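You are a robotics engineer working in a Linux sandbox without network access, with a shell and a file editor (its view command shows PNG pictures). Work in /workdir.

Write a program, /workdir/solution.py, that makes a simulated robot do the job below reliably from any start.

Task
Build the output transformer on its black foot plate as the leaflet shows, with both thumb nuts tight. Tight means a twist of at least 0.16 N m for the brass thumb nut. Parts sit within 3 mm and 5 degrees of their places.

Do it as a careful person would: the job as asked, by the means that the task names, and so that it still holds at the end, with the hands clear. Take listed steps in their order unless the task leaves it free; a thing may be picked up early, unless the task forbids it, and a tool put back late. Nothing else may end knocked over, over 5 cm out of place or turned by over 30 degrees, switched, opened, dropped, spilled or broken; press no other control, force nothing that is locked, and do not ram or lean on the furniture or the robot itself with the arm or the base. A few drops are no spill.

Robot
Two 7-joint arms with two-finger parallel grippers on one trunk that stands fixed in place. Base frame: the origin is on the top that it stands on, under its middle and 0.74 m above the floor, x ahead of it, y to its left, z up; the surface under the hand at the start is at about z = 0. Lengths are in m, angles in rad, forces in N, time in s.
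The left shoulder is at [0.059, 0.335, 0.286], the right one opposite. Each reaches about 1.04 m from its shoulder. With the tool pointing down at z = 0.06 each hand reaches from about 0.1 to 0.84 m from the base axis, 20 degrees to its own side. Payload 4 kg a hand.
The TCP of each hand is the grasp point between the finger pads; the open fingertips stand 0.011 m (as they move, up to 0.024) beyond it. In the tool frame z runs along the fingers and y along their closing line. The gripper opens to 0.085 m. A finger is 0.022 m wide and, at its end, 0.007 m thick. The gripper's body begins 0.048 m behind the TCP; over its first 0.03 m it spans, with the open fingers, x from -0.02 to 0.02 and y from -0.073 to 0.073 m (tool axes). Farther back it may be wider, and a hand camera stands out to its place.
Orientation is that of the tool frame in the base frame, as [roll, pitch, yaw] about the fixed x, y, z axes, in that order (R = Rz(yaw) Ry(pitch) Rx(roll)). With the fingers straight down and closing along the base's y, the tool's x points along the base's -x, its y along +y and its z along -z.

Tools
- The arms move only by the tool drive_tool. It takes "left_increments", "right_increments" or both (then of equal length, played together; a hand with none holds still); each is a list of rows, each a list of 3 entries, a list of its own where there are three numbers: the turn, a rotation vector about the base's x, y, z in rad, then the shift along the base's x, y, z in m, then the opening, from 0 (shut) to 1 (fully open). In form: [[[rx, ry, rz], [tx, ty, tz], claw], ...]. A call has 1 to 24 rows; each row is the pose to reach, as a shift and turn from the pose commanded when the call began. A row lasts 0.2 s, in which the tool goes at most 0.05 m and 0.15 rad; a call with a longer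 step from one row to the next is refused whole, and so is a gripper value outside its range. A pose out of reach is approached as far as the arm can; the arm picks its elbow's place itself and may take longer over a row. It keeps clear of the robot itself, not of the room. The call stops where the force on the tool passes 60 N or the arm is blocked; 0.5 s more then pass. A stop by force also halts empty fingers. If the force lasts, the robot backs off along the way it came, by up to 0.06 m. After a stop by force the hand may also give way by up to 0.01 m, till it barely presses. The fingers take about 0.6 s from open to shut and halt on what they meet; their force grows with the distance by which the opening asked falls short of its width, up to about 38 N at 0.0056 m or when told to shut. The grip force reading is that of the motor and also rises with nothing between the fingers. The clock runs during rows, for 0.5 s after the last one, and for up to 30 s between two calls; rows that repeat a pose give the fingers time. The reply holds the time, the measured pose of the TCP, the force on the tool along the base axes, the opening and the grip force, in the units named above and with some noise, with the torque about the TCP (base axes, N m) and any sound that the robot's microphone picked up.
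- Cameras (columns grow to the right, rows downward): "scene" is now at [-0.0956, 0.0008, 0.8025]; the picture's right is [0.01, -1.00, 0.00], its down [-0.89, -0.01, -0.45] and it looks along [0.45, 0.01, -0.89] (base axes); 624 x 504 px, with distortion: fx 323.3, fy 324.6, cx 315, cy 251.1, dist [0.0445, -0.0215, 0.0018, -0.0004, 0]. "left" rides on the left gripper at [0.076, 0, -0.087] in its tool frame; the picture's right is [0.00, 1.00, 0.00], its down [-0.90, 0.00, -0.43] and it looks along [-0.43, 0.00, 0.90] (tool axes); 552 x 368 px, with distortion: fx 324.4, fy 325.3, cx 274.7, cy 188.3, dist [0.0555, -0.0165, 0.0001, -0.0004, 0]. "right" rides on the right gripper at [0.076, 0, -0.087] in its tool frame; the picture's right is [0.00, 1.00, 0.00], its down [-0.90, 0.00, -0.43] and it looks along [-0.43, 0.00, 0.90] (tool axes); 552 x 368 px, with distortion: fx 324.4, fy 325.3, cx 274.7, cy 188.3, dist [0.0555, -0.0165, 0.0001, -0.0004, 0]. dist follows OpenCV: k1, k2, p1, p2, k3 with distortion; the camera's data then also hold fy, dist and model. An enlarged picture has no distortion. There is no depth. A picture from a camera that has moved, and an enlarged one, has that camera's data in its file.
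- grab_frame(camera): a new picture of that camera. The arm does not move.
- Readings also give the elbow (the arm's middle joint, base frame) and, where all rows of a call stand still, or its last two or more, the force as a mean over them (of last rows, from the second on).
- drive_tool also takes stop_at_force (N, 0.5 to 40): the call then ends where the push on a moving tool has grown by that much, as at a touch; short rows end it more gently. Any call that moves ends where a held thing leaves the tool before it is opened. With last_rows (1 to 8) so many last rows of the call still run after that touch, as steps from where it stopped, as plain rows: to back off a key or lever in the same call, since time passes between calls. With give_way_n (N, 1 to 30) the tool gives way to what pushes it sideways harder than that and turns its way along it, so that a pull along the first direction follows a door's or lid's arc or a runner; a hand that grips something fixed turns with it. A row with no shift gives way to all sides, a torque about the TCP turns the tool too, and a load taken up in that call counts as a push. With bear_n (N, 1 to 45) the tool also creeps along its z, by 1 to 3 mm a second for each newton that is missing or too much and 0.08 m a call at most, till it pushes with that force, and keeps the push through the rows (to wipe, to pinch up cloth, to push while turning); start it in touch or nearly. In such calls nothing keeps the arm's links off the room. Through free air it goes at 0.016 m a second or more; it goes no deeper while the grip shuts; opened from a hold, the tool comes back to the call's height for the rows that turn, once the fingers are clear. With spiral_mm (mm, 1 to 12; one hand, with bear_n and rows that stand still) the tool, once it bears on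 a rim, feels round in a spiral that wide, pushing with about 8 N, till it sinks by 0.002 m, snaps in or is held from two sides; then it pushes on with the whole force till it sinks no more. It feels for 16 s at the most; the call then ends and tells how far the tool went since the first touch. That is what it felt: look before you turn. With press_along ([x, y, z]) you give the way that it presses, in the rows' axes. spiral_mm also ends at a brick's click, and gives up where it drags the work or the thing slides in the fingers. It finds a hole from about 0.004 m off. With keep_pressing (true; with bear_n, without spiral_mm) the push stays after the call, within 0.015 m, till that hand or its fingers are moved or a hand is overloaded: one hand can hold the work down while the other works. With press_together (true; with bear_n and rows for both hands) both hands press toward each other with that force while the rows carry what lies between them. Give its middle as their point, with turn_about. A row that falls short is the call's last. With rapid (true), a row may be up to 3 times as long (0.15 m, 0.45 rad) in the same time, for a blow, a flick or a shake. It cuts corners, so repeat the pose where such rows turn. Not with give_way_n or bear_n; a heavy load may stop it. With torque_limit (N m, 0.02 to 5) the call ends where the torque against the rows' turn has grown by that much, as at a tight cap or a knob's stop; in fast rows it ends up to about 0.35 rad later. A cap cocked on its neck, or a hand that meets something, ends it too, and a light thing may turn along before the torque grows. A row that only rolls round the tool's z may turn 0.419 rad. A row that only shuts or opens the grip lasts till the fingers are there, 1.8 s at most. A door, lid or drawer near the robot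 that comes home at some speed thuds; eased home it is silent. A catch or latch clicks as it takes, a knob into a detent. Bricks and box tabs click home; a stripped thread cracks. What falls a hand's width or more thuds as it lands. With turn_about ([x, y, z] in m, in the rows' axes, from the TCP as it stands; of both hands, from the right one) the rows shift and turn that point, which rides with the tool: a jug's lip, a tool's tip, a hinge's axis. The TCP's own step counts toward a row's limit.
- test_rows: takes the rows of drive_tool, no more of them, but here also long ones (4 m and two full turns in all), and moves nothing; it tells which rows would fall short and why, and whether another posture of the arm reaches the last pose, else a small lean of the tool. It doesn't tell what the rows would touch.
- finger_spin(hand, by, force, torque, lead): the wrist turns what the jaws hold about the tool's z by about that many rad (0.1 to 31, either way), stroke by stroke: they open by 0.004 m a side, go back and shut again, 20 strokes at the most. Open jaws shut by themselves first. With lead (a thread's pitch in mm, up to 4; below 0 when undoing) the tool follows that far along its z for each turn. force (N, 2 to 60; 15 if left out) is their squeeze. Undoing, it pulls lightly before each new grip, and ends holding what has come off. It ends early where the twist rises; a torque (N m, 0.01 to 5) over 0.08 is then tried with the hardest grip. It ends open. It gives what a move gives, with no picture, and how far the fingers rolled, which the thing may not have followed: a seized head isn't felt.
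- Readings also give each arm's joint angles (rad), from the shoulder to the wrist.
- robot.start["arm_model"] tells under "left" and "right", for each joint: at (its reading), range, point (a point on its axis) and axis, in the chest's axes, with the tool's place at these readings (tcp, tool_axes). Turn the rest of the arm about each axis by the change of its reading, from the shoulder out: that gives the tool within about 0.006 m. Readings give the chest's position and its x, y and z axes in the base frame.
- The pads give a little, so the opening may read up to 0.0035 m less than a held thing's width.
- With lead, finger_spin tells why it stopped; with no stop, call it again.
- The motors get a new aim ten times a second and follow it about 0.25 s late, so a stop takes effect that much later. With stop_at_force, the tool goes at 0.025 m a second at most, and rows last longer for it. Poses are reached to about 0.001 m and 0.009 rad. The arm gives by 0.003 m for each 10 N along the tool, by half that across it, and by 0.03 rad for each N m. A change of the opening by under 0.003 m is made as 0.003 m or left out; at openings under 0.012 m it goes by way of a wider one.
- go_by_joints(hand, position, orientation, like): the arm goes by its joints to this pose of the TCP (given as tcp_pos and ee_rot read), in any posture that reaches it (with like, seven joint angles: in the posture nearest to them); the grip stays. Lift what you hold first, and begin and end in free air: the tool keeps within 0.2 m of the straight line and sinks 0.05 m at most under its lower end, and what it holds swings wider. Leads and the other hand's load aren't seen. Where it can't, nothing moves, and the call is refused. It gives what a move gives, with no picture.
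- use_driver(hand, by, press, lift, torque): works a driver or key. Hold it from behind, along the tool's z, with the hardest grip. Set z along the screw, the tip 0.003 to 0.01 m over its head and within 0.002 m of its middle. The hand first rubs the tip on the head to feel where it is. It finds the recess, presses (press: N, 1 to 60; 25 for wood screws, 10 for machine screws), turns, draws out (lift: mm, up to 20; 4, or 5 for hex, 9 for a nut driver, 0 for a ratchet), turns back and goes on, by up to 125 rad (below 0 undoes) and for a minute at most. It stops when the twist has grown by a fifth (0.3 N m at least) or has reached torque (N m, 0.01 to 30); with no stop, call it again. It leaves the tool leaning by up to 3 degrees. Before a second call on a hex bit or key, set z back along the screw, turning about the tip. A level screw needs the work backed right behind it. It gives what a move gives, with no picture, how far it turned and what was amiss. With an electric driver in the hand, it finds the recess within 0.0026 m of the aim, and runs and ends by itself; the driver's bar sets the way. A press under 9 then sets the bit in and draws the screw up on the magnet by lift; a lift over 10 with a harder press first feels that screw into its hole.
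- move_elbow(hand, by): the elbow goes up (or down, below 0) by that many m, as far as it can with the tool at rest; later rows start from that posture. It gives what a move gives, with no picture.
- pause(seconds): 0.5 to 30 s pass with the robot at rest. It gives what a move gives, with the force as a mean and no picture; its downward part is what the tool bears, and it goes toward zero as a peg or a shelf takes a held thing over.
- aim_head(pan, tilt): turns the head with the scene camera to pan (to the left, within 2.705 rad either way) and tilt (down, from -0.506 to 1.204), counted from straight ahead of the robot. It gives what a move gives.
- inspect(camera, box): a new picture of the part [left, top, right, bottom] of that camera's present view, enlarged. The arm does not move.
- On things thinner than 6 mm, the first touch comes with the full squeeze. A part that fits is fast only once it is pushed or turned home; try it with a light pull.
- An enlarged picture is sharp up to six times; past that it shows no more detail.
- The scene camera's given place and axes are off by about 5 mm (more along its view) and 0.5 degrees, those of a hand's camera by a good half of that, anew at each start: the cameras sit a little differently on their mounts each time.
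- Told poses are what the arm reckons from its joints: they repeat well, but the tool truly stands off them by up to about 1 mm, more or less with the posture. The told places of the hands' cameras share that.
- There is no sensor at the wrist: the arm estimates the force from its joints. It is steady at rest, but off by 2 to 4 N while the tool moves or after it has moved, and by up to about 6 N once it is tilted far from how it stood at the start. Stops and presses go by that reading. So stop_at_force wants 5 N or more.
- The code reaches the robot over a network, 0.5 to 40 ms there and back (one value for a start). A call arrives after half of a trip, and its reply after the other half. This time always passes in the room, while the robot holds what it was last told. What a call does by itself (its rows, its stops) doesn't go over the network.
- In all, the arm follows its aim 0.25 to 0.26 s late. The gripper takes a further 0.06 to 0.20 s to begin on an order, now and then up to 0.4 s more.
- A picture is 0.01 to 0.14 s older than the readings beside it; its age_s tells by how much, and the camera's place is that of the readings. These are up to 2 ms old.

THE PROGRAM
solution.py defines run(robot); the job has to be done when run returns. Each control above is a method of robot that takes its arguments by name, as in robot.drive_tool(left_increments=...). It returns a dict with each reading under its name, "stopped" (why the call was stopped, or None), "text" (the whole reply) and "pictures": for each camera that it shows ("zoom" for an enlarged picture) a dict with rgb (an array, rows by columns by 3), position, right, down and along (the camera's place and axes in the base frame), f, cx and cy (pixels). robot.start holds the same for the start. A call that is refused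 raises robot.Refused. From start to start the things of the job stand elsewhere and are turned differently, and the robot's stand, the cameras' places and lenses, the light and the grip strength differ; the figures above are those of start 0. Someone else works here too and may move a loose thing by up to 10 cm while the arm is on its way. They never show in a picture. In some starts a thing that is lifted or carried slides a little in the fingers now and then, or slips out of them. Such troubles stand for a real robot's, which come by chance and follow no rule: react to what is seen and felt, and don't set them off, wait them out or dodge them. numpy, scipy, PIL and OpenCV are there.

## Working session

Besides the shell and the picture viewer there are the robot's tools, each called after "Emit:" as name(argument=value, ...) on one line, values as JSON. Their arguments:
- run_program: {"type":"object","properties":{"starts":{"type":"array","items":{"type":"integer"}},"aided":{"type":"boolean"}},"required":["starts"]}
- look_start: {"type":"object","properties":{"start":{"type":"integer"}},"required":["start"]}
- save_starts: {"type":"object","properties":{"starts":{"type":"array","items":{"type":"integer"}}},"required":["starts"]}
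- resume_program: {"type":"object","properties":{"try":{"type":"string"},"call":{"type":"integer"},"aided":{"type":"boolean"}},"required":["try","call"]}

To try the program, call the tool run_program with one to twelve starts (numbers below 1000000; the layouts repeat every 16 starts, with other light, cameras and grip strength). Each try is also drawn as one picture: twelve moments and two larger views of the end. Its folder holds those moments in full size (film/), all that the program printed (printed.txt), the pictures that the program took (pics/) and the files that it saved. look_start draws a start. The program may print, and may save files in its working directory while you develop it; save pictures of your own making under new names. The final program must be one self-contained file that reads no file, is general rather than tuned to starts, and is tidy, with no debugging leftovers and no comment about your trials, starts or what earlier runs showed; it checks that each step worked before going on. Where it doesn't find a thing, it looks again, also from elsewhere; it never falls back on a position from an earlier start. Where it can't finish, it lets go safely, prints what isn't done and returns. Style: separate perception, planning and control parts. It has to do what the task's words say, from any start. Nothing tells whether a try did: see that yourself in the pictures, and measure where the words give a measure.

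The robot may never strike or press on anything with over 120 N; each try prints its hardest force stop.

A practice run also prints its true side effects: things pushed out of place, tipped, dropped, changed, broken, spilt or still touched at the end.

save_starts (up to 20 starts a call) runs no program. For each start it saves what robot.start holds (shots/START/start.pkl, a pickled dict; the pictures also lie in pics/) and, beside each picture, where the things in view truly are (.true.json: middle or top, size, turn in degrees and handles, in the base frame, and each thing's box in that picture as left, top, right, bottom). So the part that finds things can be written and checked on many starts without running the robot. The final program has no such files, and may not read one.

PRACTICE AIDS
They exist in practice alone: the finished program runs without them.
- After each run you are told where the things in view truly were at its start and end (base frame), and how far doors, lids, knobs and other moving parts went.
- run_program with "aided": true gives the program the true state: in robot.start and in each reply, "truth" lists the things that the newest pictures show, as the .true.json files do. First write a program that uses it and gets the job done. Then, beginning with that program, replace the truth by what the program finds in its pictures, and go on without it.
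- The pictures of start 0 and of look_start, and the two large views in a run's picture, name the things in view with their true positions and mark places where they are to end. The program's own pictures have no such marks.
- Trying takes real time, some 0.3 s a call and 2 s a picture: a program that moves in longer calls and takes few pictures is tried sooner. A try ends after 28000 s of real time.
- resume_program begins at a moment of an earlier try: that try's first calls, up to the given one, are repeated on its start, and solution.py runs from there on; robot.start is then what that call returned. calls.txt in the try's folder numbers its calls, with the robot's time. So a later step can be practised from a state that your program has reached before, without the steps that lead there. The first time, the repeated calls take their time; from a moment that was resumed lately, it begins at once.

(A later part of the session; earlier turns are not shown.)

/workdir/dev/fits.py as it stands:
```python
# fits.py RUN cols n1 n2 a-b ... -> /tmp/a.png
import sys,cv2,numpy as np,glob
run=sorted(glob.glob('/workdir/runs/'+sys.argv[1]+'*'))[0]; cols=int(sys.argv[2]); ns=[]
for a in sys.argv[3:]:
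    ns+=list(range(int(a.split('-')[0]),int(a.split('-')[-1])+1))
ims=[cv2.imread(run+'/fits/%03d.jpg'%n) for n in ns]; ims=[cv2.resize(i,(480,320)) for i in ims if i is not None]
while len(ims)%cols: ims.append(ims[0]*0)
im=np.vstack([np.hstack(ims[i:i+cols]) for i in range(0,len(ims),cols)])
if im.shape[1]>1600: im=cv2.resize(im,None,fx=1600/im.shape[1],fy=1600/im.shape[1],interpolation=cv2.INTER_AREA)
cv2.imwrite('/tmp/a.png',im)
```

Emit:
run_program(starts=[0,2,3,5,9,11,12,13])

```text
start 0: the program ran to its end; ended at 2118 s after 1054 calls; force stops 0; side effects: none; picture: runs/034_start0/film.png
truly, at the start (base frame, m): three-legged core middle [0.301, 0.184, 0.037], turned 155.0 degrees; insulating washer middle [0.225, -0.317, 0.024], turned -90.0 degrees; red coil middle [0.531, 0.235, 0.006], turned -120.0 degrees; insulating washer middle [0.31, -0.317, 0.024], turned -90.0 degrees; yellow coil middle [0.054, 0.202, 0.006], turned 60.0 degrees; insulating washer middle [0.395, -0.317, 0.024], turned -90.0 degrees; red coil middle [0.317, 0.263, 0.013], turned 103.0 degrees; core bar middle [0.162, -0.055, 0.014], turned 52.0 degrees; steel clamp middle [0.385, 0.035, 0.022], turned -90.0 degrees; ceramic spacer middle [0.336, 0.036, 0.017], turned -176.0 degrees; ceramic spacer middle [0.263, 0.045, 0.017], turned 64.0 degrees; brown terminal board middle [0.385, -0.145, 0.028], turned -90.0 degrees; brass thumb nut middle [0.154, -0.154, 0.007], turned 141.0 degrees; brass thumb nut middle [0.337, -0.173, 0.016], turned -123.0 degrees; transformer leaflet middle [0.581, -0.075, 0.133], turned -92.0 degrees; bulged capacitor middle [0.2, 0.36, 0.035], turned -90.0 degrees
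truly, at the end (base frame, m): three-legged core middle [0.25, -0.054, 0.043], turned 89.0 degrees; red coil middle [0.25, -0.054, 0.064], turned -91.0 degrees; yellow coil middle [0.25, -0.053, 0.05], turned 89.0 degrees; red coil middle [0.25, -0.054, 0.037], turned 89.0 degrees; steel clamp middle [0.25, -0.054, 0.084], turned -90.0 degrees; ceramic spacer middle [0.25, -0.112, 0.097], turned 152.0 degrees; brown terminal board middle [0.25, -0.054, 0.109], turned -91.0 degrees; brass thumb nut middle [0.25, 0.004, 0.116], turned 65.0 degrees; brass thumb nut middle [0.249, -0.112, 0.115], turned 123.0 degrees
DROP washer stack 10 20
Setback: dropped on purpose
Setback: the jaws didn't close on the washer
DROP red coil stack 25 -10
Setback: dropped on purpose
Setback: the jaws didn't close on the washer
Setback: the washer isn't where it was seen
DROP clamp here 0 -45
Setback: dropped on purpose
Setback: the spacer doesn't go home
The transformer is built and both thumb nuts are tight.
sim 2118 s, real 2608 s

start 2: the program ran to its end; ended at 2642 s after 1230 calls; force stops 0; side effects: none; picture: runs/034_start2/film.png
truly, at the start (base frame, m): three-legged core middle [0.353, 0.342, 0.033], turned -46.0 degrees; insulating washer middle [0.275, -0.267, 0.024], turned -90.0 degrees; red coil middle [0.41, 0.205, 0.015], turned 94.0 degrees; insulating washer middle [0.36, -0.267, 0.024], turned -90.0 degrees; yellow coil middle [0.441, 0.336, 0.01], turned 69.0 degrees; insulating washer middle [0.445, -0.267, 0.024], turned -90.0 degrees; red coil middle [0.324, 0.17, 0.015], turned -12.0 degrees; core bar middle [0.21, 0.118, 0.014], turned -1.0 degrees; steel clamp middle [0.435, 0.085, 0.022], turned -90.0 degrees; ceramic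 spacer middle [0.237, 0.039, 0.017], turned 67.0 degrees; ceramic spacer middle [0.245, -0.119, 0.017], turned -36.0 degrees; brown terminal board middle [0.435, -0.095, 0.028], turned -90.0 degrees; brass thumb nut middle [0.488, 0.103, 0.016], turned -44.0 degrees; brass thumb nut middle [0.327, -0.164, 0.016], turned -105.0 degrees; black foot plate middle [0.3, -0.005, 0.063], turned -90.0 degrees; transformer kit board middle [0.36, -0.005, 0.012], turned -90.0 degrees
truly, at the end (base frame, m): three-legged core middle [0.3, -0.006, 0.043], turned -91.0 degrees; red coil middle [0.3, -0.006, 0.037], turned 90.0 degrees; yellow coil middle [0.3, -0.005, 0.05], turned 89.0 degrees; red coil middle [0.299, -0.006, 0.064], turned -91.0 degrees; steel clamp middle [0.3, -0.006, 0.084], turned -91.0 degrees; brown terminal board middle [0.299, -0.006, 0.109], turned -91.0 degrees; brass thumb nut middle [0.301, 0.053, 0.115], turned 159.0 degrees; brass thumb nut middle [0.299, -0.063, 0.116], turned -72.0 degrees
DROP red coil stack -50 5
Setback: dropped on purpose
Setback: the red coil doesn't go home
Setback: no red coil is seen
Setback: no red coil is seen
Setback: no red coil is seen
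DROP core bar stack 5 8
Setback: dropped on purpose
Setback: the spacer doesn't go home
DROP terminal board here 10 -40
Setback: dropped on purpose
The transformer is built and both thumb nuts are tight.
sim 2642 s, real 3230 s

start 3: the program ran to its end; ended at 1230 s after 792 calls; force stops 0; side effects: none; picture: runs/034_start3/film.png
truly, at the start (base frame, m): three-legged core middle [0.371, 0.543, 0.033], turned 121.0 degrees; insulating washer middle [0.275, -0.067, 0.024], turned -90.0 degrees; red coil middle [0.275, 0.461, 0.015], turned -90.0 degrees; insulating washer middle [0.36, -0.067, 0.024], turned -90.0 degrees; yellow coil middle [0.419, 0.412, 0.015], turned -90.0 degrees; insulating washer middle [0.445, -0.067, 0.024], turned -90.0 degrees; red coil middle [0.202, 0.448, 0.011], turned 81.0 degrees; core bar middle [0.317, 0.375, 0.016], turned 103.0 degrees; steel clamp middle [0.435, 0.285, 0.022], turned -90.0 degrees; ceramic spacer middle [0.17, 0.266, 0.008], turned -155.0 degrees; ceramic spacer middle [0.167, -0.029, 0.008], turned -175.0 degrees; brown terminal board middle [0.435, 0.105, 0.028], turned -90.0 degrees; brass thumb nut middle [0.327, -0.148, 0.007], turned 108.0 degrees; brass thumb nut middle [0.215, -0.143, 0.007], turned 79.0 degrees; transformer kit board middle [0.36, 0.195, 0.012], turned -90.0 degrees; black foot plate middle [0.3, 0.195, 0.063], turned -90.0 degrees
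truly, at the end (base frame, m): three-legged core middle [0.3, 0.195, 0.043], turned 90.0 degrees; red coil middle [0.301, 0.194, 0.037], turned -90.0 degrees; yellow coil middle [0.3, 0.195, 0.05], turned -90.0 degrees; red coil middle [0.301, 0.195, 0.064], turned 90.0 degrees; core bar middle [0.299, 0.195, 0.078], turned 88.0 degrees; steel clamp middle [0.373, 0.052, 0.014], turned -83.0 degrees; ceramic spacer middle [0.17, 0.266, 0.008], turned -155.0 degrees; ceramic spacer middle [0.167, -0.029, 0.008], turned -175.0 degrees; brown terminal board middle [0.435, 0.105, 0.028], turned -90.0 degrees; brass thumb nut middle [0.327, -0.148, 0.007], turned 108.0 degrees; brass thumb nut middle [0.215, -0.143, 0.007], turned 79.0 degrees
DROP washer here -70 0
Setback: dropped on purpose
DROP yellow coil stack 0 0
Setback: dropped on purpose
DROP clamp stack 10 15
Setback: dropped on purpose
Setback: the clamp isn't where it was seen
Setback: the clamp isn't where it was seen
Setback: the clamp isn't where it was seen
Setback: the clamp isn't where it was seen
Setback: the clamp isn't where it was seen
Setback: the clamp isn't where it was seen
Setback: the clamp isn't where it was seen
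Setback: the clamp isn't where it was seen
Setback: the clamp isn't where it was seen
Setback: the clamp isn't where it was seen
Setback: the clamp isn't where it was seen
Not finished (too many attempts have failed): not built in: clamp, spacer, spacer, terminal board, thumb nut, 
sim 1230 s, real 1876 s

start 5: the program ran to its end; ended at 4522 s after 1692 calls; force stops 0; side effects: none; picture: runs/034_start5/film.png
truly, at the start (base frame, m): three-legged core middle [0.142, 0.07, 0.028], turned 27.0 degrees; insulating washer middle [0.275, -0.267, 0.024], turned -90.0 degrees; red coil middle [0.206, 0.259, 0.012], turned 16.0 degrees; insulating washer middle [0.36, -0.267, 0.024], turned -90.0 degrees; yellow coil middle [0.354, 0.138, 0.015], turned 45.0 degrees; insulating washer middle [0.445, -0.267, 0.024], turned -90.0 degrees; red coil middle [0.442, 0.215, 0.015], turned 97.0 degrees; core bar middle [0.465, 0.317, 0.014], turned 59.0 degrees; steel clamp middle [0.435, 0.085, 0.022], turned -90.0 degrees; ceramic spacer middle [0.241, 0.144, 0.017], turned -155.0 degrees; ceramic spacer middle [0.36, 0.072, 0.017], turned 75.0 degrees; brown terminal board middle [0.435, -0.095, 0.028], turned -90.0 degrees; brass thumb nut middle [0.357, -0.164, 0.016], turned 127.0 degrees; brass thumb nut middle [0.144, -0.164, 0.007], turned 156.0 degrees; transformer leaflet middle [0.64, -0.048, 0.133], turned -88.0 degrees; transformer kit board middle [0.36, -0.005, 0.012], turned -90.0 degrees
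truly, at the end (base frame, m): three-legged core middle [0.301, -0.007, 0.043], turned 89.0 degrees; red coil middle [0.301, -0.007, 0.064], turned -90.0 degrees; yellow coil middle [0.3, -0.007, 0.05], turned 89.0 degrees; red coil middle [0.3, -0.007, 0.037], turned 89.0 degrees; core bar middle [0.3, -0.007, 0.079], turned 89.0 degrees; steel clamp middle [0.3, -0.007, 0.085], turned -90.0 degrees; ceramic spacer middle [0.299, -0.065, 0.096], turned 156.0 degrees; ceramic spacer middle [0.301, 0.051, 0.1], turned 66.0 degrees; brown terminal board middle [0.301, -0.008, 0.105], turned 89.0 degrees; brass thumb nut middle [0.301, 0.051, 0.119], turned -172.0 degrees; brass thumb nut middle [0.299, -0.065, 0.115], turned 174.0 degrees
DROP core stack 20 30
Setback: dropped on purpose
DROP spacer stack 30 0
Setback: dropped on purpose
Setback: the spacer isn't where it was seen
DROP terminal board stack -15 -20
Setback: dropped on purpose
Setback: a thumb nut doesn't run down
Setback: a thumb nut doesn't run down
Setback: a thumb nut doesn't run down
Setback: a thumb nut doesn't run down
Setback: a thumb nut doesn't run down
Setback: a thumb nut doesn't run down
Setback: a thumb nut doesn't run down
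Setback: a thumb nut doesn't run down
Setback: a thumb nut doesn't run down
Setback: a thumb nut doesn't run down
Setback: a thumb nut doesn't run down
Setback: a thumb nut doesn't run down
Not finished (too many attempts have failed): the thumb nuts aren't known to be tight.
sim 4522 s, real 4303 s

start 9: the program ran to its end; ended at 1049 s after 681 calls; force stops 0; side effects: none; picture: runs/034_start9/film.png
truly, at the start (base frame, m): three-legged core middle [0.295, 0.323, 0.037], turned 73.0 degrees; insulating washer middle [0.275, -0.117, 0.024], turned -90.0 degrees; red coil middle [0.341, 0.499, 0.006], turned 142.0 degrees; insulating washer middle [0.36, -0.117, 0.024], turned -90.0 degrees; yellow coil middle [0.376, 0.269, 0.015], turned 177.0 degrees; insulating washer middle [0.445, -0.117, 0.024], turned -90.0 degrees; red coil middle [0.472, 0.434, 0.015], turned 95.0 degrees; core bar middle [0.227, 0.42, 0.016], turned -154.0 degrees; steel clamp middle [0.435, 0.235, 0.022], turned -90.0 degrees; ceramic spacer middle [0.154, 0.253, 0.008], turned -116.0 degrees; ceramic spacer middle [0.47, -0.051, 0.017], turned -85.0 degrees; brown terminal board middle [0.435, 0.055, 0.028], turned -90.0 degrees; brass thumb nut middle [0.073, 0.088, 0.007], turned 17.0 degrees; brass thumb nut middle [0.176, 0.036, 0.007], turned -41.0 degrees; transformer kit board middle [0.36, 0.145, 0.012], turned -90.0 degrees; power supply leaflet middle [0.578, 0.745, 0.133], turned -90.0 degrees
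truly, at the end (base frame, m): three-legged core middle [0.3, 0.145, 0.043], turned 90.0 degrees; red coil middle [0.301, 0.146, 0.064], turned 90.0 degrees; yellow coil middle [0.3, 0.145, 0.05], turned 90.0 degrees; red coil middle [0.3, 0.145, 0.037], turned 90.0 degrees; steel clamp middle [0.3, 0.145, 0.084], turned -90.0 degrees; brown terminal board middle [0.299, 0.144, 0.11], turned -90.0 degrees; brass thumb nut middle [0.073, 0.088, 0.007], turned 17.0 degrees; brass thumb nut middle [0.514, 0.212, 0.007], turned 16.0 degrees
DROP washer here 0 12
Setback: dropped on purpose
DROP red coil stack 15 30
Setback: dropped on purpose
DROP thumb nut stack -20 5
Setback: dropped on purpose
Setback: there is no way to grip the thumb nut
Setback: there is no way to grip the thumb nut
Setback: there is no way to grip the thumb nut
Setback: there is no way to grip the thumb nut
Setback: there is no way to grip the thumb nut
Setback: there is no way to grip the thumb nut
Setback: there is no way to grip the thumb nut
Setback: there is no way to grip the thumb nut
Setback: there is no way to grip the thumb nut
Setback: there is no way to grip the thumb nut
Setback: there is no way to grip the thumb nut
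Not finished (too many attempts have failed): not built in: thumb nut, thumb nut; the thumb nuts aren't known 
sim 1049 s, real 1639 s

start 11: the program ran to its end; ended at 2222 s after 1104 calls; force stops 0; side effects: none; picture: runs/034_start11/film.png
truly, at the start (base frame, m): three-legged core middle [0.561, 0.3, 0.028], turned -111.0 degrees; insulating washer middle [0.275, -0.267, 0.024], turned -90.0 degrees; red coil middle [0.14, 0.07, 0.006], turned 115.0 degrees; insulating washer middle [0.36, -0.267, 0.024], turned -90.0 degrees; yellow coil middle [0.245, 0.155, 0.015], turned -6.0 degrees; insulating washer middle [0.445, -0.267, 0.024], turned -90.0 degrees; red coil middle [0.468, 0.239, 0.015], turned -95.0 degrees; core bar middle [0.425, 0.324, 0.007], turned 1.0 degrees; steel clamp middle [0.435, 0.085, 0.022], turned -90.0 degrees; brown terminal board middle [0.435, -0.095, 0.028], turned -90.0 degrees; brass thumb nut middle [0.354, -0.113, 0.016], turned 146.0 degrees; brass thumb nut middle [0.509, -0.218, 0.009], turned 70.0 degrees; transformer leaflet middle [0.635, -0.005, 0.133], turned -90.0 degrees; transformer kit board middle [0.36, -0.005, 0.012], turned -90.0 degrees; black foot plate middle [0.3, -0.005, 0.063], turned -90.0 degrees; yellow duster middle [0.295, -0.456, 0.018], its own corners [[0.342, -0.43, 0.001], [0.383, -0.507, 0.012], [0.207, -0.463, 0.001], [0.188, -0.382, 0.002]], 24% lying open
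truly, at the end (base frame, m): three-legged core middle [0.299, -0.006, 0.043], turned -90.0 degrees; yellow coil middle [0.3, -0.005, 0.05], turned -90.0 degrees; red coil middle [0.299, -0.006, 0.064], turned -91.0 degrees; core bar middle [0.299, -0.006, 0.078], turned -91.0 degrees; steel clamp middle [0.299, -0.005, 0.093], turned -91.0 degrees; ceramic spacer middle [0.299, -0.063, 0.105], turned 113.0 degrees; brown terminal board middle [0.299, -0.005, 0.113], turned -90.0 degrees; brass thumb nut middle [0.3, 0.053, 0.115], turned -87.0 degrees; brass thumb nut middle [0.375, -0.048, 0.016], turned -18.0 degrees
DROP washer stack -30 -5
Setback: dropped on purpose
DROP clamp stack -30 -40
Setback: dropped on purpose
Setback: the clamp doesn't go home
DROP thumb nut stack 70 15
Setback: dropped on purpose
Setback: the thumb nut isn't where it was seen
Setback: the thumb nut isn't where it was seen
Setback: a thumb nut is tight but not down
Setback: a thumb nut doesn't run down
Setback: the fingers met something over the thumb nut
Setback: the fingers met something over the thumb nut
Setback: the fingers met something over the thumb nut
Setback: the fingers met something over the thumb nut
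Setback: the fingers met something over the thumb nut
Setback: the fingers met something over the thumb nut
Setback: the fingers met something over the thumb nut
Setback: the fingers met something over the thumb nut
Setback: the fingers met something over the thumb nut
Setback: the fingers met something over the thumb nut
Not finished (too many attempts have failed): the thumb nuts aren't known to be tight.
sim 2222 s, real 2622 s

start 12: the program ran to its end; ended at 2988 s after 1556 calls; force stops 0; side effects: none; picture: runs/034_start12/film.png
truly, at the start (base frame, m): three-legged core middle [0.208, 0.37, 0.037], turned 89.0 degrees; insulating washer middle [0.225, -0.067, 0.024], turned -90.0 degrees; red coil middle [0.467, 0.505, 0.011], turned -20.0 degrees; insulating washer middle [0.31, -0.067, 0.024], turned -90.0 degrees; yellow coil middle [0.348, 0.527, 0.011], turned 34.0 degrees; insulating washer middle [0.395, -0.067, 0.024], turned -90.0 degrees; red coil middle [0.421, 0.403, 0.015], turned -96.0 degrees; core bar middle [0.3, 0.355, 0.016], turned -90.0 degrees; steel clamp middle [0.385, 0.285, 0.022], turned -90.0 degrees; ceramic spacer middle [0.337, 0.006, 0.017], turned 162.0 degrees; ceramic spacer middle [0.392, -0.007, 0.017], turned -155.0 degrees; brown terminal board middle [0.385, 0.105, 0.028], turned -90.0 degrees; brass thumb nut middle [0.465, 0.074, 0.007], turned -5.0 degrees; brass thumb nut middle [0.179, 0.294, 0.016], turned -9.0 degrees; transformer leaflet middle [0.585, 0.195, 0.133], turned -90.0 degrees; transformer kit board middle [0.31, 0.195, 0.012], turned -90.0 degrees
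truly, at the end (base frame, m): three-legged core middle [0.25, 0.195, 0.043], turned 90.0 degrees; red coil middle [0.251, 0.195, 0.064], turned 89.0 degrees; yellow coil middle [0.251, 0.195, 0.05], turned 90.0 degrees; red coil middle [0.251, 0.195, 0.037], turned -91.0 degrees; steel clamp middle [0.251, 0.195, 0.085], turned -91.0 degrees; ceramic spacer middle [0.25, 0.137, 0.096], turned -128.0 degrees; brown terminal board middle [0.251, 0.194, 0.105], turned -90.0 degrees; brass thumb nut middle [0.25, 0.137, 0.115], turned -49.0 degrees; brass thumb nut middle [0.251, 0.253, 0.119], turned 117.0 degrees
DROP core bar stack -20 -30
Setback: dropped on purpose
DROP spacer stack 0 30
Setback: dropped on purpose
Setback: the spacer isn't where it was seen
DROP terminal board here 40 10
Setback: dropped on purpose
Setback: the jaws didn't close on the thumb nut
Setback: the thumb nut isn't where it was seen
Setback: a thumb nut doesn't run down
Setback: a thumb nut doesn't run down
Setback: a thumb nut doesn't run down
Setback: a thumb nut doesn't run down
Setback: a thumb nut doesn't run down
Setback: a thumb nut doesn't run down
Setback: a thumb nut doesn't run down
Setback: a thumb nut doesn't run down
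Setback: a thumb nut doesn't run down
Setback: a thumb nut doesn't run down
Setback: a thumb nut doesn't run down
Setback: a thumb nut doesn't run down
Not finished (too many attempts have failed): the thumb nuts aren't known to be tight.
sim 2988 s, real 3117 s

start 13: the program ran to its end; ended at 1826 s after 943 calls; force stops 0; side effects: none; picture: runs/034_start13/film.png
truly, at the start (base frame, m): three-legged core middle [0.324, 0.177, 0.037], turned 100.0 degrees; insulating washer middle [0.275, -0.267, 0.024], turned -90.0 degrees; red coil middle [0.355, 0.318, 0.012], turned -165.0 degrees; insulating washer middle [0.36, -0.267, 0.024], turned -90.0 degrees; yellow coil middle [0.155, 0.241, 0.006], turned 124.0 degrees; insulating washer middle [0.445, -0.267, 0.024], turned -90.0 degrees; red coil middle [0.527, 0.318, 0.006], turned 12.0 degrees; core bar middle [0.208, -0.061, 0.013], turned 118.0 degrees; steel clamp middle [0.435, 0.085, 0.022], turned -90.0 degrees; ceramic spacer middle [0.331, -0.355, 0.008], turned -91.0 degrees; ceramic spacer middle [0.176, 0.122, 0.008], turned -14.0 degrees; brown terminal board middle [0.435, -0.095, 0.028], turned -90.0 degrees; brass thumb nut middle [0.18, -0.225, 0.007], turned 84.0 degrees; brass thumb nut middle [0.23, -0.178, 0.016], turned -156.0 degrees; black foot plate middle [0.3, -0.005, 0.063], turned -90.0 degrees; yellow duster middle [0.295, -0.456, 0.018], its own corners [[0.342, -0.43, 0.001], [0.383, -0.507, 0.012], [0.207, -0.463, 0.001], [0.188, -0.382, 0.002]], 24% lying open
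truly, at the end (base frame, m): three-legged core middle [0.3, -0.006, 0.043], turned 89.0 degrees; insulating washer middle [0.3, -0.006, 0.03], turned -91.0 degrees; red coil middle [0.3, -0.006, 0.037], turned 89.0 degrees; insulating washer middle [0.3, -0.006, 0.057], turned -90.0 degrees; yellow coil middle [0.3, -0.006, 0.05], turned 89.0 degrees; insulating washer middle [0.3, -0.006, 0.043], turned -90.0 degrees; red coil middle [0.3, -0.006, 0.064], turned -91.0 degrees; steel clamp middle [0.3, -0.006, 0.084], turned -91.0 degrees; ceramic spacer middle [0.3, -0.064, 0.097], turned -71.0 degrees; brown terminal board middle [0.3, -0.006, 0.109], turned -91.0 degrees; brass thumb nut middle [0.299, -0.063, 0.115], turned -27.0 degrees; brass thumb nut middle [0.301, 0.053, 0.116], turned 104.0 degrees
DROP washer here 70 30
Setback: dropped on purpose
DROP clamp here 30 12
Setback: dropped on purpose
DROP thumb nut here 20 20
Setback: dropped on purpose
DROP thumb nut stack 0 40
Setback: dropped on purpose
The transformer is built and both thumb nuts are tight.
sim 1826 s, real 2104 s
```

```bash
cd /workdir; for s in 3:clamp 5:terminal 12:terminal 11:clamp; do echo == $s; grep -A26 "DROP ${s#*:}" runs/034_start${s%:*}/log.txt | grep -vE "aim error|drive_tool" | cut -c1-170 | head -22; done
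```

```text
== 3:clamp
 576.0 DROP clamp stack 10 15
 576.0 !! SETBACK dropped on purpose
 576.0 Setback: dropped on purpose
 576.8 STEP 8 clamp 403
 579.5    refine #158 q0.96 at [360.71 194.17  -0.17] moved [ 0.   -0.02 -0.03  0.07 -0.09  0.03] 0.4s
 579.5    forgot []
 579.5    pick_out (0, 0.88) 9 9.1s [('clamp', [370.0, 177.0, 19.0], 6)] missing []
 579.5    pick_out (1, 0.82) 9 0.4s [] missing []
 579.5    plan clamp 1 None 7.4s
 579.5    plan clamp 16 ('left', 'cost 6.65', 'tilt 45', 'yaw 91', 'open 44', array([-8.  ,  0.  , 19.77])) 12.5s
 597.9    follow #162 q0.77 m0.91 at [372.52 177.26  14.65] moved [ 2.3   0.51 -4.3   7.42 51.04 21.52] 4.6s
 597.9    plan clamp 1 None 0.8s
 597.9    plan clamp 16 None 1.7s
 597.9    plan clamp 16 None 1.6s
 597.9    plan clamp 1 None 0.8s
 597.9    plan clamp 16 None 1.9s
 597.9    plan clamp 16 None 2.2s
 606.8    follow #163 q0.88 m1.04 at [373.63 177.74  17.75] moved [  1.12   0.49   3.1  -49.55 -75.55   2.27] 1.2s
 608.5    follow #164 q0.62 m0.59 at [371.97 177.69  14.59] moved [ -1.66  -0.05  -3.16 -25.55 297.35 -28.86] 8.9s
 608.5    follow #165 q0.69 m0.73 at [372.88 177.36  14.11] moved [  0.91  -0.33  -0.48  57.5  -70.85   8.79] 1.2s
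 608.5    plan clamp 1 None 1.3s
 608.5    plan clamp 16 None 3.2s
== 5:terminal
1020.6 DROP terminal board stack -15 -20
1020.6 !! SETBACK dropped on purpose
1020.6 Setback: dropped on purpose
1021.3 STEP 11 terminal board 682
1024.6    refine #272 q0.95 at [360.38  -5.69   0.24] moved [-0.05  0.01  0.04  0.16  0.3   0.01] 0.7s
1024.6    forgot []
1024.6    pick_out (0, 0.88) 9 6.6s [('terminal board', [189.0, 4.0, -3.0], 14)] missing []
1024.6    pick_out (1, 0.82) 9 0.1s [] missing []
1024.6    plan terminal board 1 None 0.2s
1024.6    plan terminal board 32 None 0.3s
1024.6    plan terminal board 32 None 0.2s
1034.2    follow #276 q0.76 m0.57 at [185.18   3.84   9.02] moved [ -3.81  -0.64  12.41 -86.54 182.01   3.77] 5.7s
1038.0    follow #277 q0.87 m0.60 at [185.54   3.71   9.26] moved [ -3.46  -0.78  12.65 -87.54 180.82   4.16] 4.0s
1041.7    follow #278 q0.95 m0.88 at [185.16   3.73   9.2 ] moved [ -3.84  -0.76  12.59 -85.44 178.98   4.29] 2.8s
1045.2    follow #279 q0.89 m0.61 at [185.49   3.58   9.32] moved [ 0.33 -0.15  0.12 -0.11 51.26 -0.69] 5.1s
1045.2    follow #280 q0.94 m0.67 at [185.16   3.86   9.31] moved [ -0.33   0.28  -0.02   0.24 -51.71   0.78] 1.0s
1045.2    plan terminal board 1 ('right', 'cost 0.33', 'tilt 3', 'yaw 134', 'open 48', array([ 0.  ,  0.  , 16.96])) 0.6s
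1057.3    follow #281 q0.81 m0.89 at [185.07   3.37   9.41] moved [ -0.09  -0.5    0.11 -12.51  16.49  -2.58] 3.9s
1057.3    plan terminal board 1 ('right', 'cost 0.04', 'tilt 2', 'yaw 134', 'open 48', array([ 0.  ,  0.  , 15.54])) 0.1s
1061.0    follow #282 q0.90 m1.00 at [185.11   3.36   9.29] moved [ 0.04 -0.   -0.13 12.02 -8.05  0.6 ] 0.2s
1061.0    follow #283 q0.85 m0.95 at [185.09   3.36   9.34] moved [-0.02 -0.01  0.05 -5.67  4.11 -0.38] 0.3s
1067.8    find_in_hand #284 q0.83 at [-0.12  0.94 15.06] moved [ 0.07  0.94 -0.15 -5.74 -5.44 -3.24] 0.2s
== 12:terminal
 928.2 DROP terminal board here 40 10
 928.2 !! SETBACK dropped on purpose
 928.2 Setback: dropped on purpose
 928.9 STEP 11 terminal board 644
 931.9    refine #251 q0.67 at [309.55 194.81   1.68] moved [-0.39  0.63  1.98 -8.61 -4.34 -2.15] 0.9s
 931.9    forgot []
 931.9    pick_out (0, 0.88) 9 14.5s [('terminal board', [432.0, 63.0, 11.0], 0)] missing []
 931.9    pick_out (1, 0.82) 9 0.4s [] missing []
 931.9    plan terminal board 1 None 2.8s
 931.9    plan terminal board 8 None 4.5s
 931.9    plan terminal board 8 None 4.8s
 947.0    follow #255 q0.94 m1.03 at [429.02  64.3   16.59] moved [ -2.69   0.83   5.59  -4.47 -57.59   3.69] 0.9s
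 948.6    follow #256 None
 952.3    follow #257 q0.91 m0.81 at [429.31  64.64  16.38] moved [ 0.29  0.34 -0.21  3.85 59.46  1.29] 7.7s
 952.3    follow #258 q0.93 m0.83 at [429.2   64.46  16.47] moved [ -0.12  -0.18   0.09  -0.48 -49.56  -0.55] 1.1s
 952.3    plan terminal board 1 ('right', 'cost 2.10', 'tilt 3', 'yaw 90', 'open 41', array([ 0.  ,  0.  , 22.64])) 11.0s
 966.5    follow #259 q0.86 m0.84 at [429.06  64.39  16.07] moved [ -0.14  -0.08  -0.4   -1.76 100.35  -1.93] 8.6s
 966.5    plan terminal board 1 None 4.0s
 966.5    plan terminal board 8 None 5.8s
 966.5    plan terminal board 8 None 3.2s
 966.5    plan terminal board 1 None 9.4s
 966.5    plan terminal board 8 None 13.0s
== 11:clamp
 540.4 DROP clamp stack -30 -40
 540.4 !! SETBACK dropped on purpose
 540.4 Setback: dropped on purpose
 541.1 STEP 8 clamp 418
 544.6    refine #170 q0.65 at [360.21  -5.03   0.21] moved [-0.1  -0.06  0.09  0.43  0.47  0.32] 0.5s
 544.6    forgot []
 544.6    pick_out (0, 0.88) 9 15.7s [] missing ['clamp']
 544.6    pick_out (1, 0.82) 9 27.5s [] missing ['clamp']
 568.9    pick_out (0, 0.88) 4 14.7s [] missing ['clamp']
 568.9    pick_out (1, 0.82) 4 29.2s [] missing ['clamp']
 596.4    find_on_stack #174 q0.62 m0.73 at [215.76  39.51  10.31] moved [  -84.55    44.45    10.21   280.23   -47.05 -2375.57] 99.1s
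 596.4    plan clamp 1 ('right', 'cost 0.77', 'tilt 13', 'yaw 133', 'open 46', array([ 0.  ,  0.  , 21.27])) 2.1s
 629.4    follow #177 q0.68 m0.80 at [215.41  40.91  16.83] moved [ -0.35   1.4    6.52 -45.11 166.49 -12.15] 12.7s
 629.4    plan clamp 1 ('right', 'cost 0.06', 'tilt 3', 'yaw 133', 'open 46', array([ 0.  ,  0.  , 16.77])) 0.9s
 635.7    follow #178 q0.68 m0.80 at [214.84  40.6   16.78] moved [ -0.57  -0.32  -0.05  55.82 -66.75  10.01] 13.2s
 635.7    follow #179 q0.61 m0.72 at [215.15  40.64  16.38] moved [ 0.31  0.04 -0.4  -7.54 -2.32 -2.19] 2.4s
 647.0    find_in_hand #180 q0.71 at [-0.51 -0.23 22.29] moved [ -0.66  -0.23   4.97  -0.31 -64.15   3.87] 1.6s
 654.9    find_known #181 q0.82 at [300.32  -4.92   0.26] moved [ 0.02  0.02  0.16 -0.29 -0.59  0.71] 5.0s
 654.9    find_in_hand #185 q0.67 at [-0.41 -0.35 21.95] moved [ 0.11 -0.12 -0.34  3.91  5.31 -0.06] 1.2s
 659.4    find_in_hand #186 q0.68 at [-0.65  0.1  21.56] moved [-0.25  0.45 -0.39 -2.32  5.11  0.61] 2.2s
 661.0    find_in_hand #187 q0.63 at [-0.51 -0.13 21.07] moved [ 0.15 -0.24 -0.49 -5.5   8.18  1.35] 0.8s
 662.3    find_in_hand #188 q0.56 at [-0.24  0.44 19.35] moved [ 0.34  0.45 -1.97 -0.52 33.68  0.02] 1.9s
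```

```bash
cd /workdir; python dev/fits.py 034_start3 3 162-164; cp /tmp/a.png /tmp/a1.png; python dev/fits.py 034_start5 3 278 281 282;  cp /tmp/a.png /tmp/a2.png; python dev/fits.py 034_start11 3 177 178 180; cp /tmp/a.png /tmp/a3.png; python dev/fits.py 034_start12 3 255 257 259; python -c "
import cv2,numpy as np
ims=[cv2.imread(f) for f in ('/tmp/a1.png','/tmp/a2.png','/tmp/a3.png','/tmp/a.png')]
cv2.imwrite('/tmp/a.png',np.vstack(ims))"
```

```text
(no output)
```

View /tmp/a.png

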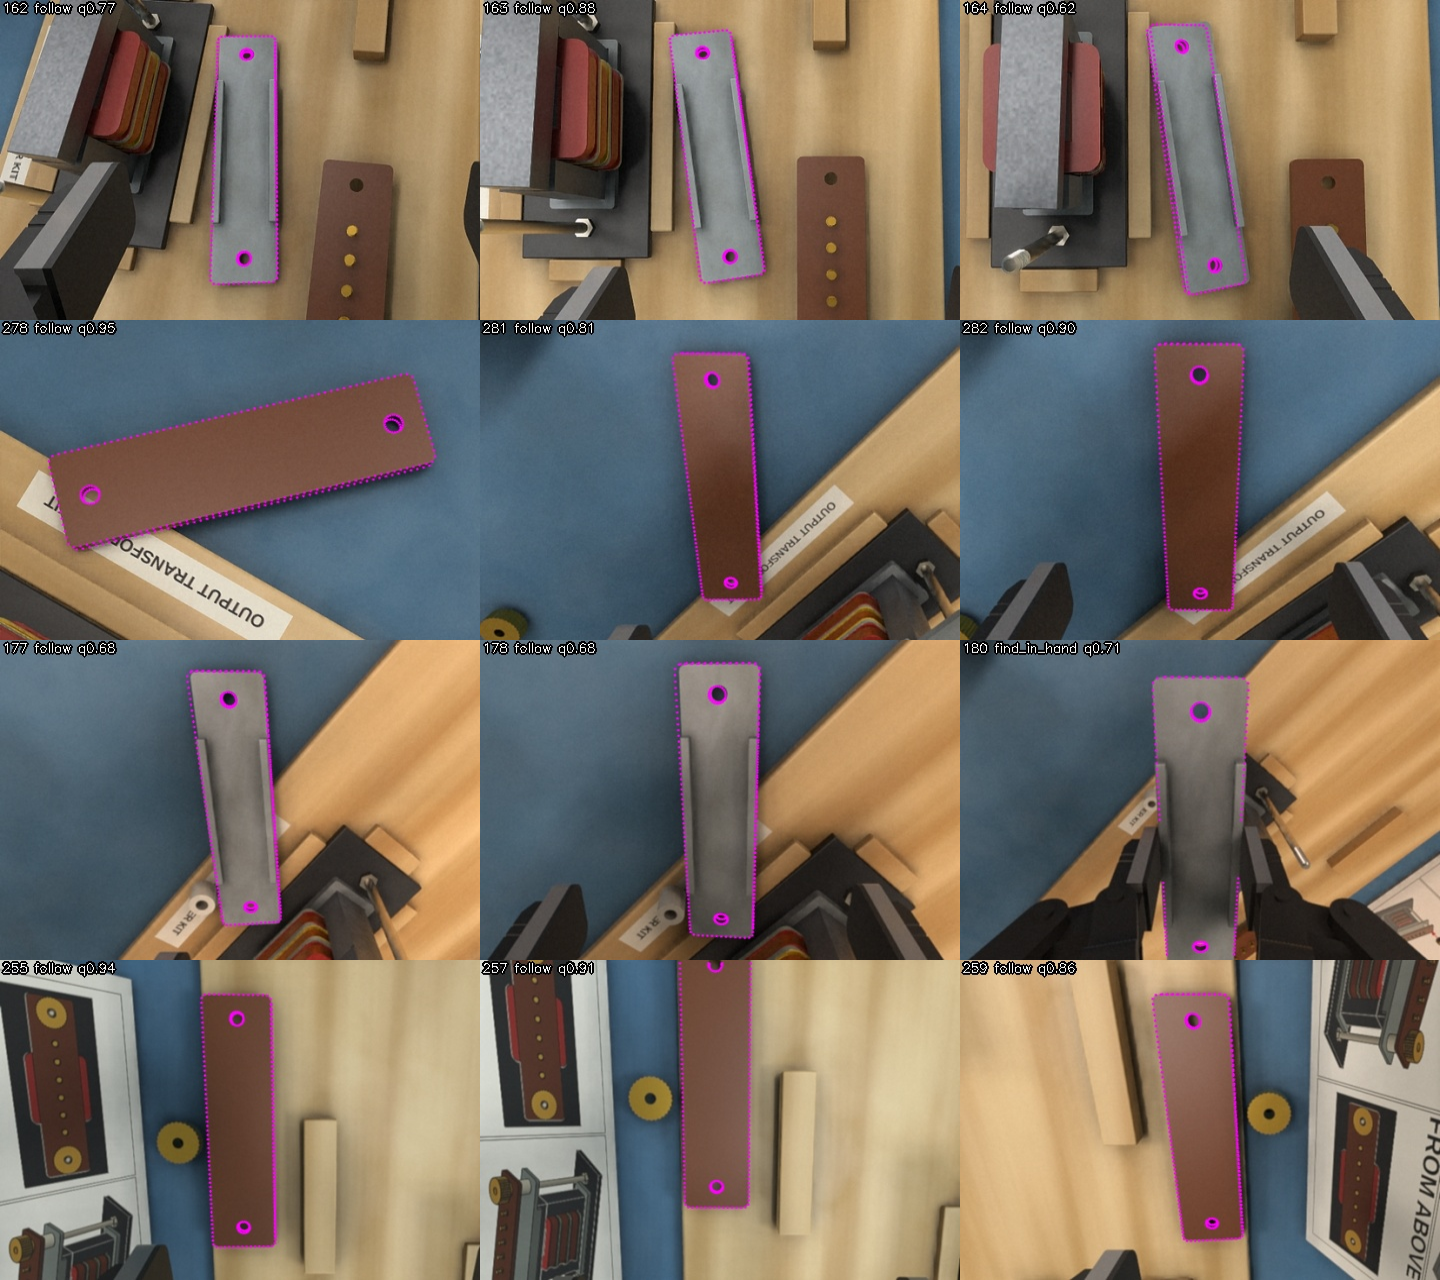

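```bash
cd /workdir; f() { grep -A$3 "DROP $2" runs/034_start$1/log.txt | grep -vE "aim error|drive_tool|Setback:|refine|forgot" | cut -c1-150 | head -$4; }; echo == 9; f 9 "thumb" 24 16; echo == 2; f 2 "red coil" 130 120 | grep -vE "pick_out.*\[\] missing" | head -40; echo == 0; f 0 washer 34 26
```

```text
== 9
 751.0 DROP thumb nut stack -20 5
 751.0 !! SETBACK dropped on purpose
 751.8 STEP 12 thumb nut 591
 755.2    pick_out (0, 0.88) 9 5.4s [('thumb nut', [522.0, 215.0, 12.0], 78)] missing []
 755.2    pick_out (1, 0.82) 9 0.6s [] missing []
 755.2    plan thumb nut 1 None 0.1s
 755.2    plan thumb nut 4 None 9.7s
 755.2    plan thumb nut 32 None 12.8s
 771.9    follow #237 q0.81 m1.02 at [514.25 213.07   7.31] moved [  -7.85   -1.64   -4.73 -319.58 1160.03  175.17] 1.9s
 773.9    follow #238 q0.95 m1.19 at [513.64 212.42   8.54] moved [  -0.61   -0.65    1.24 -138.14  -15.76  -16.56] 2.8s
 773.9    follow #239 q0.82 m1.02 at [514.94 212.66   9.59] moved [   1.3     0.25    1.05   87.12 -167.28    3.91] 2.3s
 773.9    plan thumb nut 1 None 1.2s
 773.9    plan thumb nut 4 None 23.9s
 773.9    plan thumb nut 32 None 22.8s
 773.9 !! SETBACK there is no way to grip the thumb nut
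 793.8 STEP 12 thumb nut 609
== 2
 218.4 DROP red coil stack -50 5
 218.4 !! SETBACK dropped on purpose
 219.1 STEP 2 red coil 148
 270.5    find_on_stack #85 None
 445.4    plan red coil 1 ('left', 'cost 0.15', 'tilt 0', 'yaw -86', 'open 60', array([ 0. ,  0. , 17.3])) 5.9s
 483.1    follow #88 q0.78 m1.04 at [409.51 205.53  14.5 ] moved [ 1.   -0.01 -0.   -1.42  0.91 -1.71] 1.1s
 483.1    plan red coil 1 ('left', 'cost 0.06', 'tilt 0', 'yaw -86', 'open 60', array([-0. ,  0. , 17.3])) 0.1s
 485.0    follow #89 q0.83 m1.11 at [410.51 205.53  14.5 ] moved [ 1.   -0.    0.    4.15  1.95 -7.  ] 1.3s
 485.0    follow #90 q0.78 m1.05 at [410.   205.58  14.5 ] moved [-0.51  0.06  0.   -1.79 -0.62  3.2 ] 2.3s
 492.7    find_in_hand #91 q0.85 at [ 1.39 -0.35 17.32] moved [ 0.83 -0.35 -0.13 -1.75  3.43  1.89] 1.5s
 497.3    find_known #92 q0.83 at [299.66  -5.87  43.23] moved [-0.34 -0.1   0.12  0.92 -1.    0.31] 2.3s
 497.3    find_in_hand #94 q0.88 at [ 1.23  0.01 17.04] moved [-0.16  0.35 -0.28  2.76 -0.38  0.63] 1.3s
 500.5    find_in_hand #95 q0.86 at [ 1.04 -0.25 17.19] moved [-0.19 -0.25  0.15 -1.27  0.06 -0.4 ] 0.7s
 501.7    find_in_hand #96 q0.86 at [ 1.1   0.05 17.39] moved [ 0.06  0.29  0.2  -1.57 -1.47 -0.41] 0.8s
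 503.1    find_in_hand #97 q0.87 at [ 1.48 -0.16 17.41] moved [ 0.41 -0.06  0.12  0.32  0.21  0.92] 0.8s
 506.2 !! SETBACK the red coil doesn't go home
 508.6 STEP 2 red coil 254
 511.0    find_known #98 q0.81 at [298.8   -4.65  42.6 ] moved [-1.2   1.12 -0.52  4.13  1.58  0.09] 2.2s
 511.0    find_in_hand #100 q0.86 at [ 1.32  0.05 16.79] moved [ 0.11  0.17 -0.54  0.3   1.68 -0.66] 0.9s
 514.1    find_in_hand #101 q0.85 at [ 1.17 -0.04 16.87] moved [-0.15 -0.09  0.08 -1.03 -1.79  1.1 ] 0.6s
 515.3    find_in_hand #102 q0.87 at [ 1.28 -0.08 17.24] moved [ 0.11 -0.05  0.37  0.66  0.5  -1.58] 2.0s
 516.6    find_in_hand #103 q0.87 at [ 1.13 -0.22 17.23] moved [-0.09 -0.16  0.17 -0.27 -0.34  0.22] 0.6s
 529.0    find_known #104 q0.68 at [299.42  -4.81  37.12] moved [ 0.64 -0.18  0.62 -0.38 -0.07  4.06] 2.3s
 529.0    seated red coil 0.68 [ 0.64 -0.18  0.62 -0.38 -0.07  4.06]
 529.0 STEP 3 washer 277
 529.0    plan washer 1 ('right', 'cost 0.27', 'tilt 0', 'yaw -90', 'open 60', array([-0. ,  0. , 16.3])) 1.4s
 537.1    follow #106 q0.92 m1.09 at [ 359.74 -266.4    24.04] moved [1.34 1.7  0.   0.48 2.18 2.53] 0.6s
 537.1    plan washer 1 ('right', 'cost 0.22', 'tilt 0', 'yaw -90', 'open 60', array([ 0. , -0. , 16.3])) 1.3s
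 539.0    follow #107 q0.87 m1.04 at [ 359.83 -266.45   24.04] moved [ 0.09 -0.06  0.   -0.78 -0.43 -0.05] 0.6s
 539.0    follow #108 q0.90 m1.08 at [ 359.76 -266.45   24.04] moved [-0.07  0.   -0.   -0.09  0.89  0.01] 0.8s
 546.1    find_in_hand #109 q0.81 at [ 0.09 -0.04 15.85] moved [ -0.32  -0.04  -0.96 -14.78  -0.93   4.56] 1.2s
 551.5    find_known #110 q0.84 at [299.5   -4.54  43.37] moved [-0.51  1.23  0.26  1.24  0.4  -3.57] 2.4s
 551.5    find_in_hand #112 q0.85 at [ 0.31  0.57 15.66] moved [ 0.23  0.6  -0.19  2.04  3.7  -0.18] 1.1s
 554.9    find_in_hand #113 q0.81 at [ 0.07  0.25 15.71] moved [-0.24 -0.32  0.05 -1.08 -3.17  0.72] 1.3s
 556.1    find_in_hand #114 q0.83 at [ 0.06 -0.25 15.81] moved [-0.01 -0.5   0.11 -0.86  1.55  0.41] 1.3s
 557.4    find_in_hand #115 q0.84 at [ 0.12  0.17 15.9 ] moved [ 0.06  0.18  0.14 -0.09  0.72 -1.42] 1.8s
 569.5    find_known #116 q0.78 at [299.74  -4.74  44.15] moved [ 0.24 -0.19  0.28 -0.4   0.64  0.22] 2.1s
 569.5    seated washer 0.78 [ 0.24 -0.19  0.28 -0.4   0.64  0.22]
 569.5 STEP 4 yellow coil 312
 569.5    plan yellow coil 1 ('left', 'cost 0.27', 'tilt 8', 'yaw -111', 'open 60', array([ 0. ,  0. , 17.3])) 2.8s
== 0
 313.0 DROP washer stack 10 20
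 313.0 !! SETBACK dropped on purpose
 313.7 STEP 1 washer 159
 318.4    pick_out (0, 0.88) 9 5.4s [('washer', [303.0, -67.0, 15.0], 12)] missing []
 318.4    pick_out (1, 0.82) 9 0.6s [] missing []
 318.4    plan washer 1 None 18.6s
 318.4    plan washer 32 ('right', 'cost 1.38', 'tilt 12', 'yaw 2', 'open 64', array([-0.  , -0.  , 20.76])) 9.9s
 340.3    follow #65 q0.81 m0.96 at [302.14 -67.17  15.17] moved [-0.68  0.09  0.09  7.64  7.34  1.89] 0.6s
 340.3    plan washer 1 None 4.4s
 340.3    plan washer 32 ('right', 'cost 1.31', 'tilt 12', 'yaw 2', 'open 64', array([-0.  ,  0.  , 20.76])) 1.7s
 346.3    follow #66 q0.86 m1.02 at [302.6  -67.17  15.5 ] moved [ 0.45  0.    0.33 -0.88 -5.06  1.06] 0.4s
 346.3    follow #67 q0.81 m0.96 at [302.44 -67.21  15.52] moved [-0.15 -0.04  0.02 -0.87  0.49 -0.08] 0.4s
 356.6 !! SETBACK the jaws didn't close on the washer
 358.9 STEP 1 washer 184
 358.9    plan washer 1 ('right', 'cost 0.31', 'tilt 0', 'yaw -90', 'open 60', array([ 0. ,  0. , 16.3])) 1.4s
 364.6    follow #68 q0.90 m1.07 at [ 310.17 -316.32   23.92] moved [-0.7   1.    0.    0.37  0.17  1.25] 0.7s
 364.6    plan washer 1 ('right', 'cost 0.24', 'tilt 0', 'yaw -90', 'open 60', array([ 0. ,  0. , 16.3])) 0.8s
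 366.6    follow #69 q0.88 m1.04 at [ 310.41 -316.24   23.92] moved [ 0.24  0.09  0.   -1.18 -0.62 -0.04] 0.2s
 366.6    follow #70 q0.89 m1.06 at [ 310.29 -316.29   23.92] moved [-0.13 -0.05  0.    0.22  0.36 -0.01] 0.2s
 373.9    find_in_hand #71 q0.81 at [-0.44 -0.13 16.41] moved [-0.13 -0.13 -0.24 11.12  1.41 -5.94] 0.3s
 379.5    find_known #72 q0.86 at [249.56 -54.27  42.8 ] moved [-0.38  0.85 -0.05  0.16 -0.74  0.3 ] 1.5s
 379.5    find_in_hand #74 q0.82 at [-0.58 -0.27 15.78] moved [-0.14 -0.14 -0.63  0.74  0.62 -0.47] 0.5s
 382.7    find_in_hand #75 q0.84 at [-0.33  0.1  15.85] moved [ 0.26  0.38  0.08 -0.83  0.06 -0.12] 0.3s
 383.7    find_in_hand #76 q0.83 at [-0.34  0.02 15.76] moved [-0.02 -0.08 -0.09 -0.27 -1.4   0.58] 0.3s
 384.8    find_in_hand #77 q0.83 at [-0.44  0.01 16.17] moved [-0.11 -0.06  0.37 -1.13  0.02 -0.06] 0.3s
```

```bash
cd /workdir; grep -E "find_on_stack|pick_out.*\[\(|STEP 6" runs/034_start2/log.txt | cut -c1-170; grep -A14 "DROP thumb" runs/034_start11/log.txt | grep -E "pick_out|follow|on_stack" | cut -c1-150; python dev/fits.py 034_start2 3 85-87; cp /tmp/a.png /tmp/a1.png; python dev/fits.py 034_start9 3 237-239;  cp /tmp/a.png /tmp/a2.png; python dev/fits.py 034_start0 3 65-67; python -c "
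import cv2,numpy as np
ims=[cv2.imread(f) for f in ('/tmp/a1.png','/tmp/a2.png','/tmp/a.png')]
cv2.imwrite('/tmp/a.png',np.vstack(ims))"; grep -E "^ *3(4[6-9]|5[0-9])\..*\[" runs/034_start0/log.txt | cut -c1-200; grep -n -A8 "^ *17[5-9] " runs/034_start0/calls.txt | cut -c1-120 | head -14
```

```text
  64.0    pick_out (0, 0.88) 9 80.6s [('red coil', [409.0, 206.0, 14.0], 0), ('red coil', [322.0, 170.0, 14.0], 0), ('terminal board', [433.0, -95.0, 25.0], 0), ('thumb n
 270.5    find_on_stack #85 None
 656.2 STEP 6 red coil 383
 718.9    find_on_stack #148 None
 882.1 STEP 6 red coil 458
 921.0    find_on_stack #155 None
1068.9 STEP 6 red coil 534
1111.5    find_on_stack #162 None
1271.2 STEP 6 red coil 610
1314.8    find_on_stack #169 q0.66 m0.88 at [301.58  52.92  51.81] moved [   1.9    57.99   51.7  2050.43  336.29 -199.74] 18.7s
1364.8 STEP 6 red coil 653
1453.1    find_on_stack #196 q0.68 m0.75 at [307.41  -8.39  84.33] moved [   7.73   -3.31   84.23 -204.61  285.77 3105.02] 17.9s
1679.5    pick_out (0, 0.88) 9 3.1s [('terminal board', [395.0, -104.0, 11.0], 0)] missing []
1072.3    pick_out (0, 0.88) 9 2.9s [('thumb nut', [384.0, -124.0, 16.0], 0)] missing []
1072.3    pick_out (1, 0.82) 9 0.3s [] missing []
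1080.0    follow #271 q0.56 m0.68 at [ 388.8  -124.09   16.09] moved [  4.77  -0.54   0.09  40.02 -27.    -0.01] 1.8s
1082.8    follow #272 q0.57 m0.72 at [ 388.21 -123.04   16.  ] moved [ 4.18  0.51  0.    1.33 -0.53 -0.  ] 2.3s
 346.3    follow #66 q0.86 m1.02 at [302.6  -67.17  15.5 ] moved [ 0.45  0.    0.33 -0.88 -5.06  1.06] 0.4s
 346.3    follow #67 q0.81 m0.96 at [302.44 -67.21  15.52] moved [-0.15 -0.04  0.02 -0.87  0.49 -0.08] 0.4s
 349.3      [178] drive_tool r {'stop_at_force': 9} [306.3 -66.   36.2] F [0.0, 1.0, -0.1] w 0.0645 q3 -0.05 
 351.8      [180] drive_tool r {'stop_at_force': 7} [306.1 -66.1  32.8] F [1.6, 0.7, 1.4] w 0.0583 q3 -0.05 
 358.9    plan washer 1 ('right', 'cost 0.31', 'tilt 0', 'yaw -90', 'open 60', array([ 0. ,  0. , 16.3])) 1.4s
175:175 346.3 s drive_tool
176:176 346.4 s inspect
177:177 347.6 s drive_tool
178:178 349.3 s drive_tool
179:179 350.2 s drive_tool
180-180 351.8 s drive_tool
181-181 353.5 s drive_tool
182-182 355.7 s drive_tool
183-183 356.6 s drive_tool
184-184 358.9 s drive_tool
185-185 363.7 s go_by_joints
186-186 364.6 s drive_tool
187-187 364.6 s inspect
```

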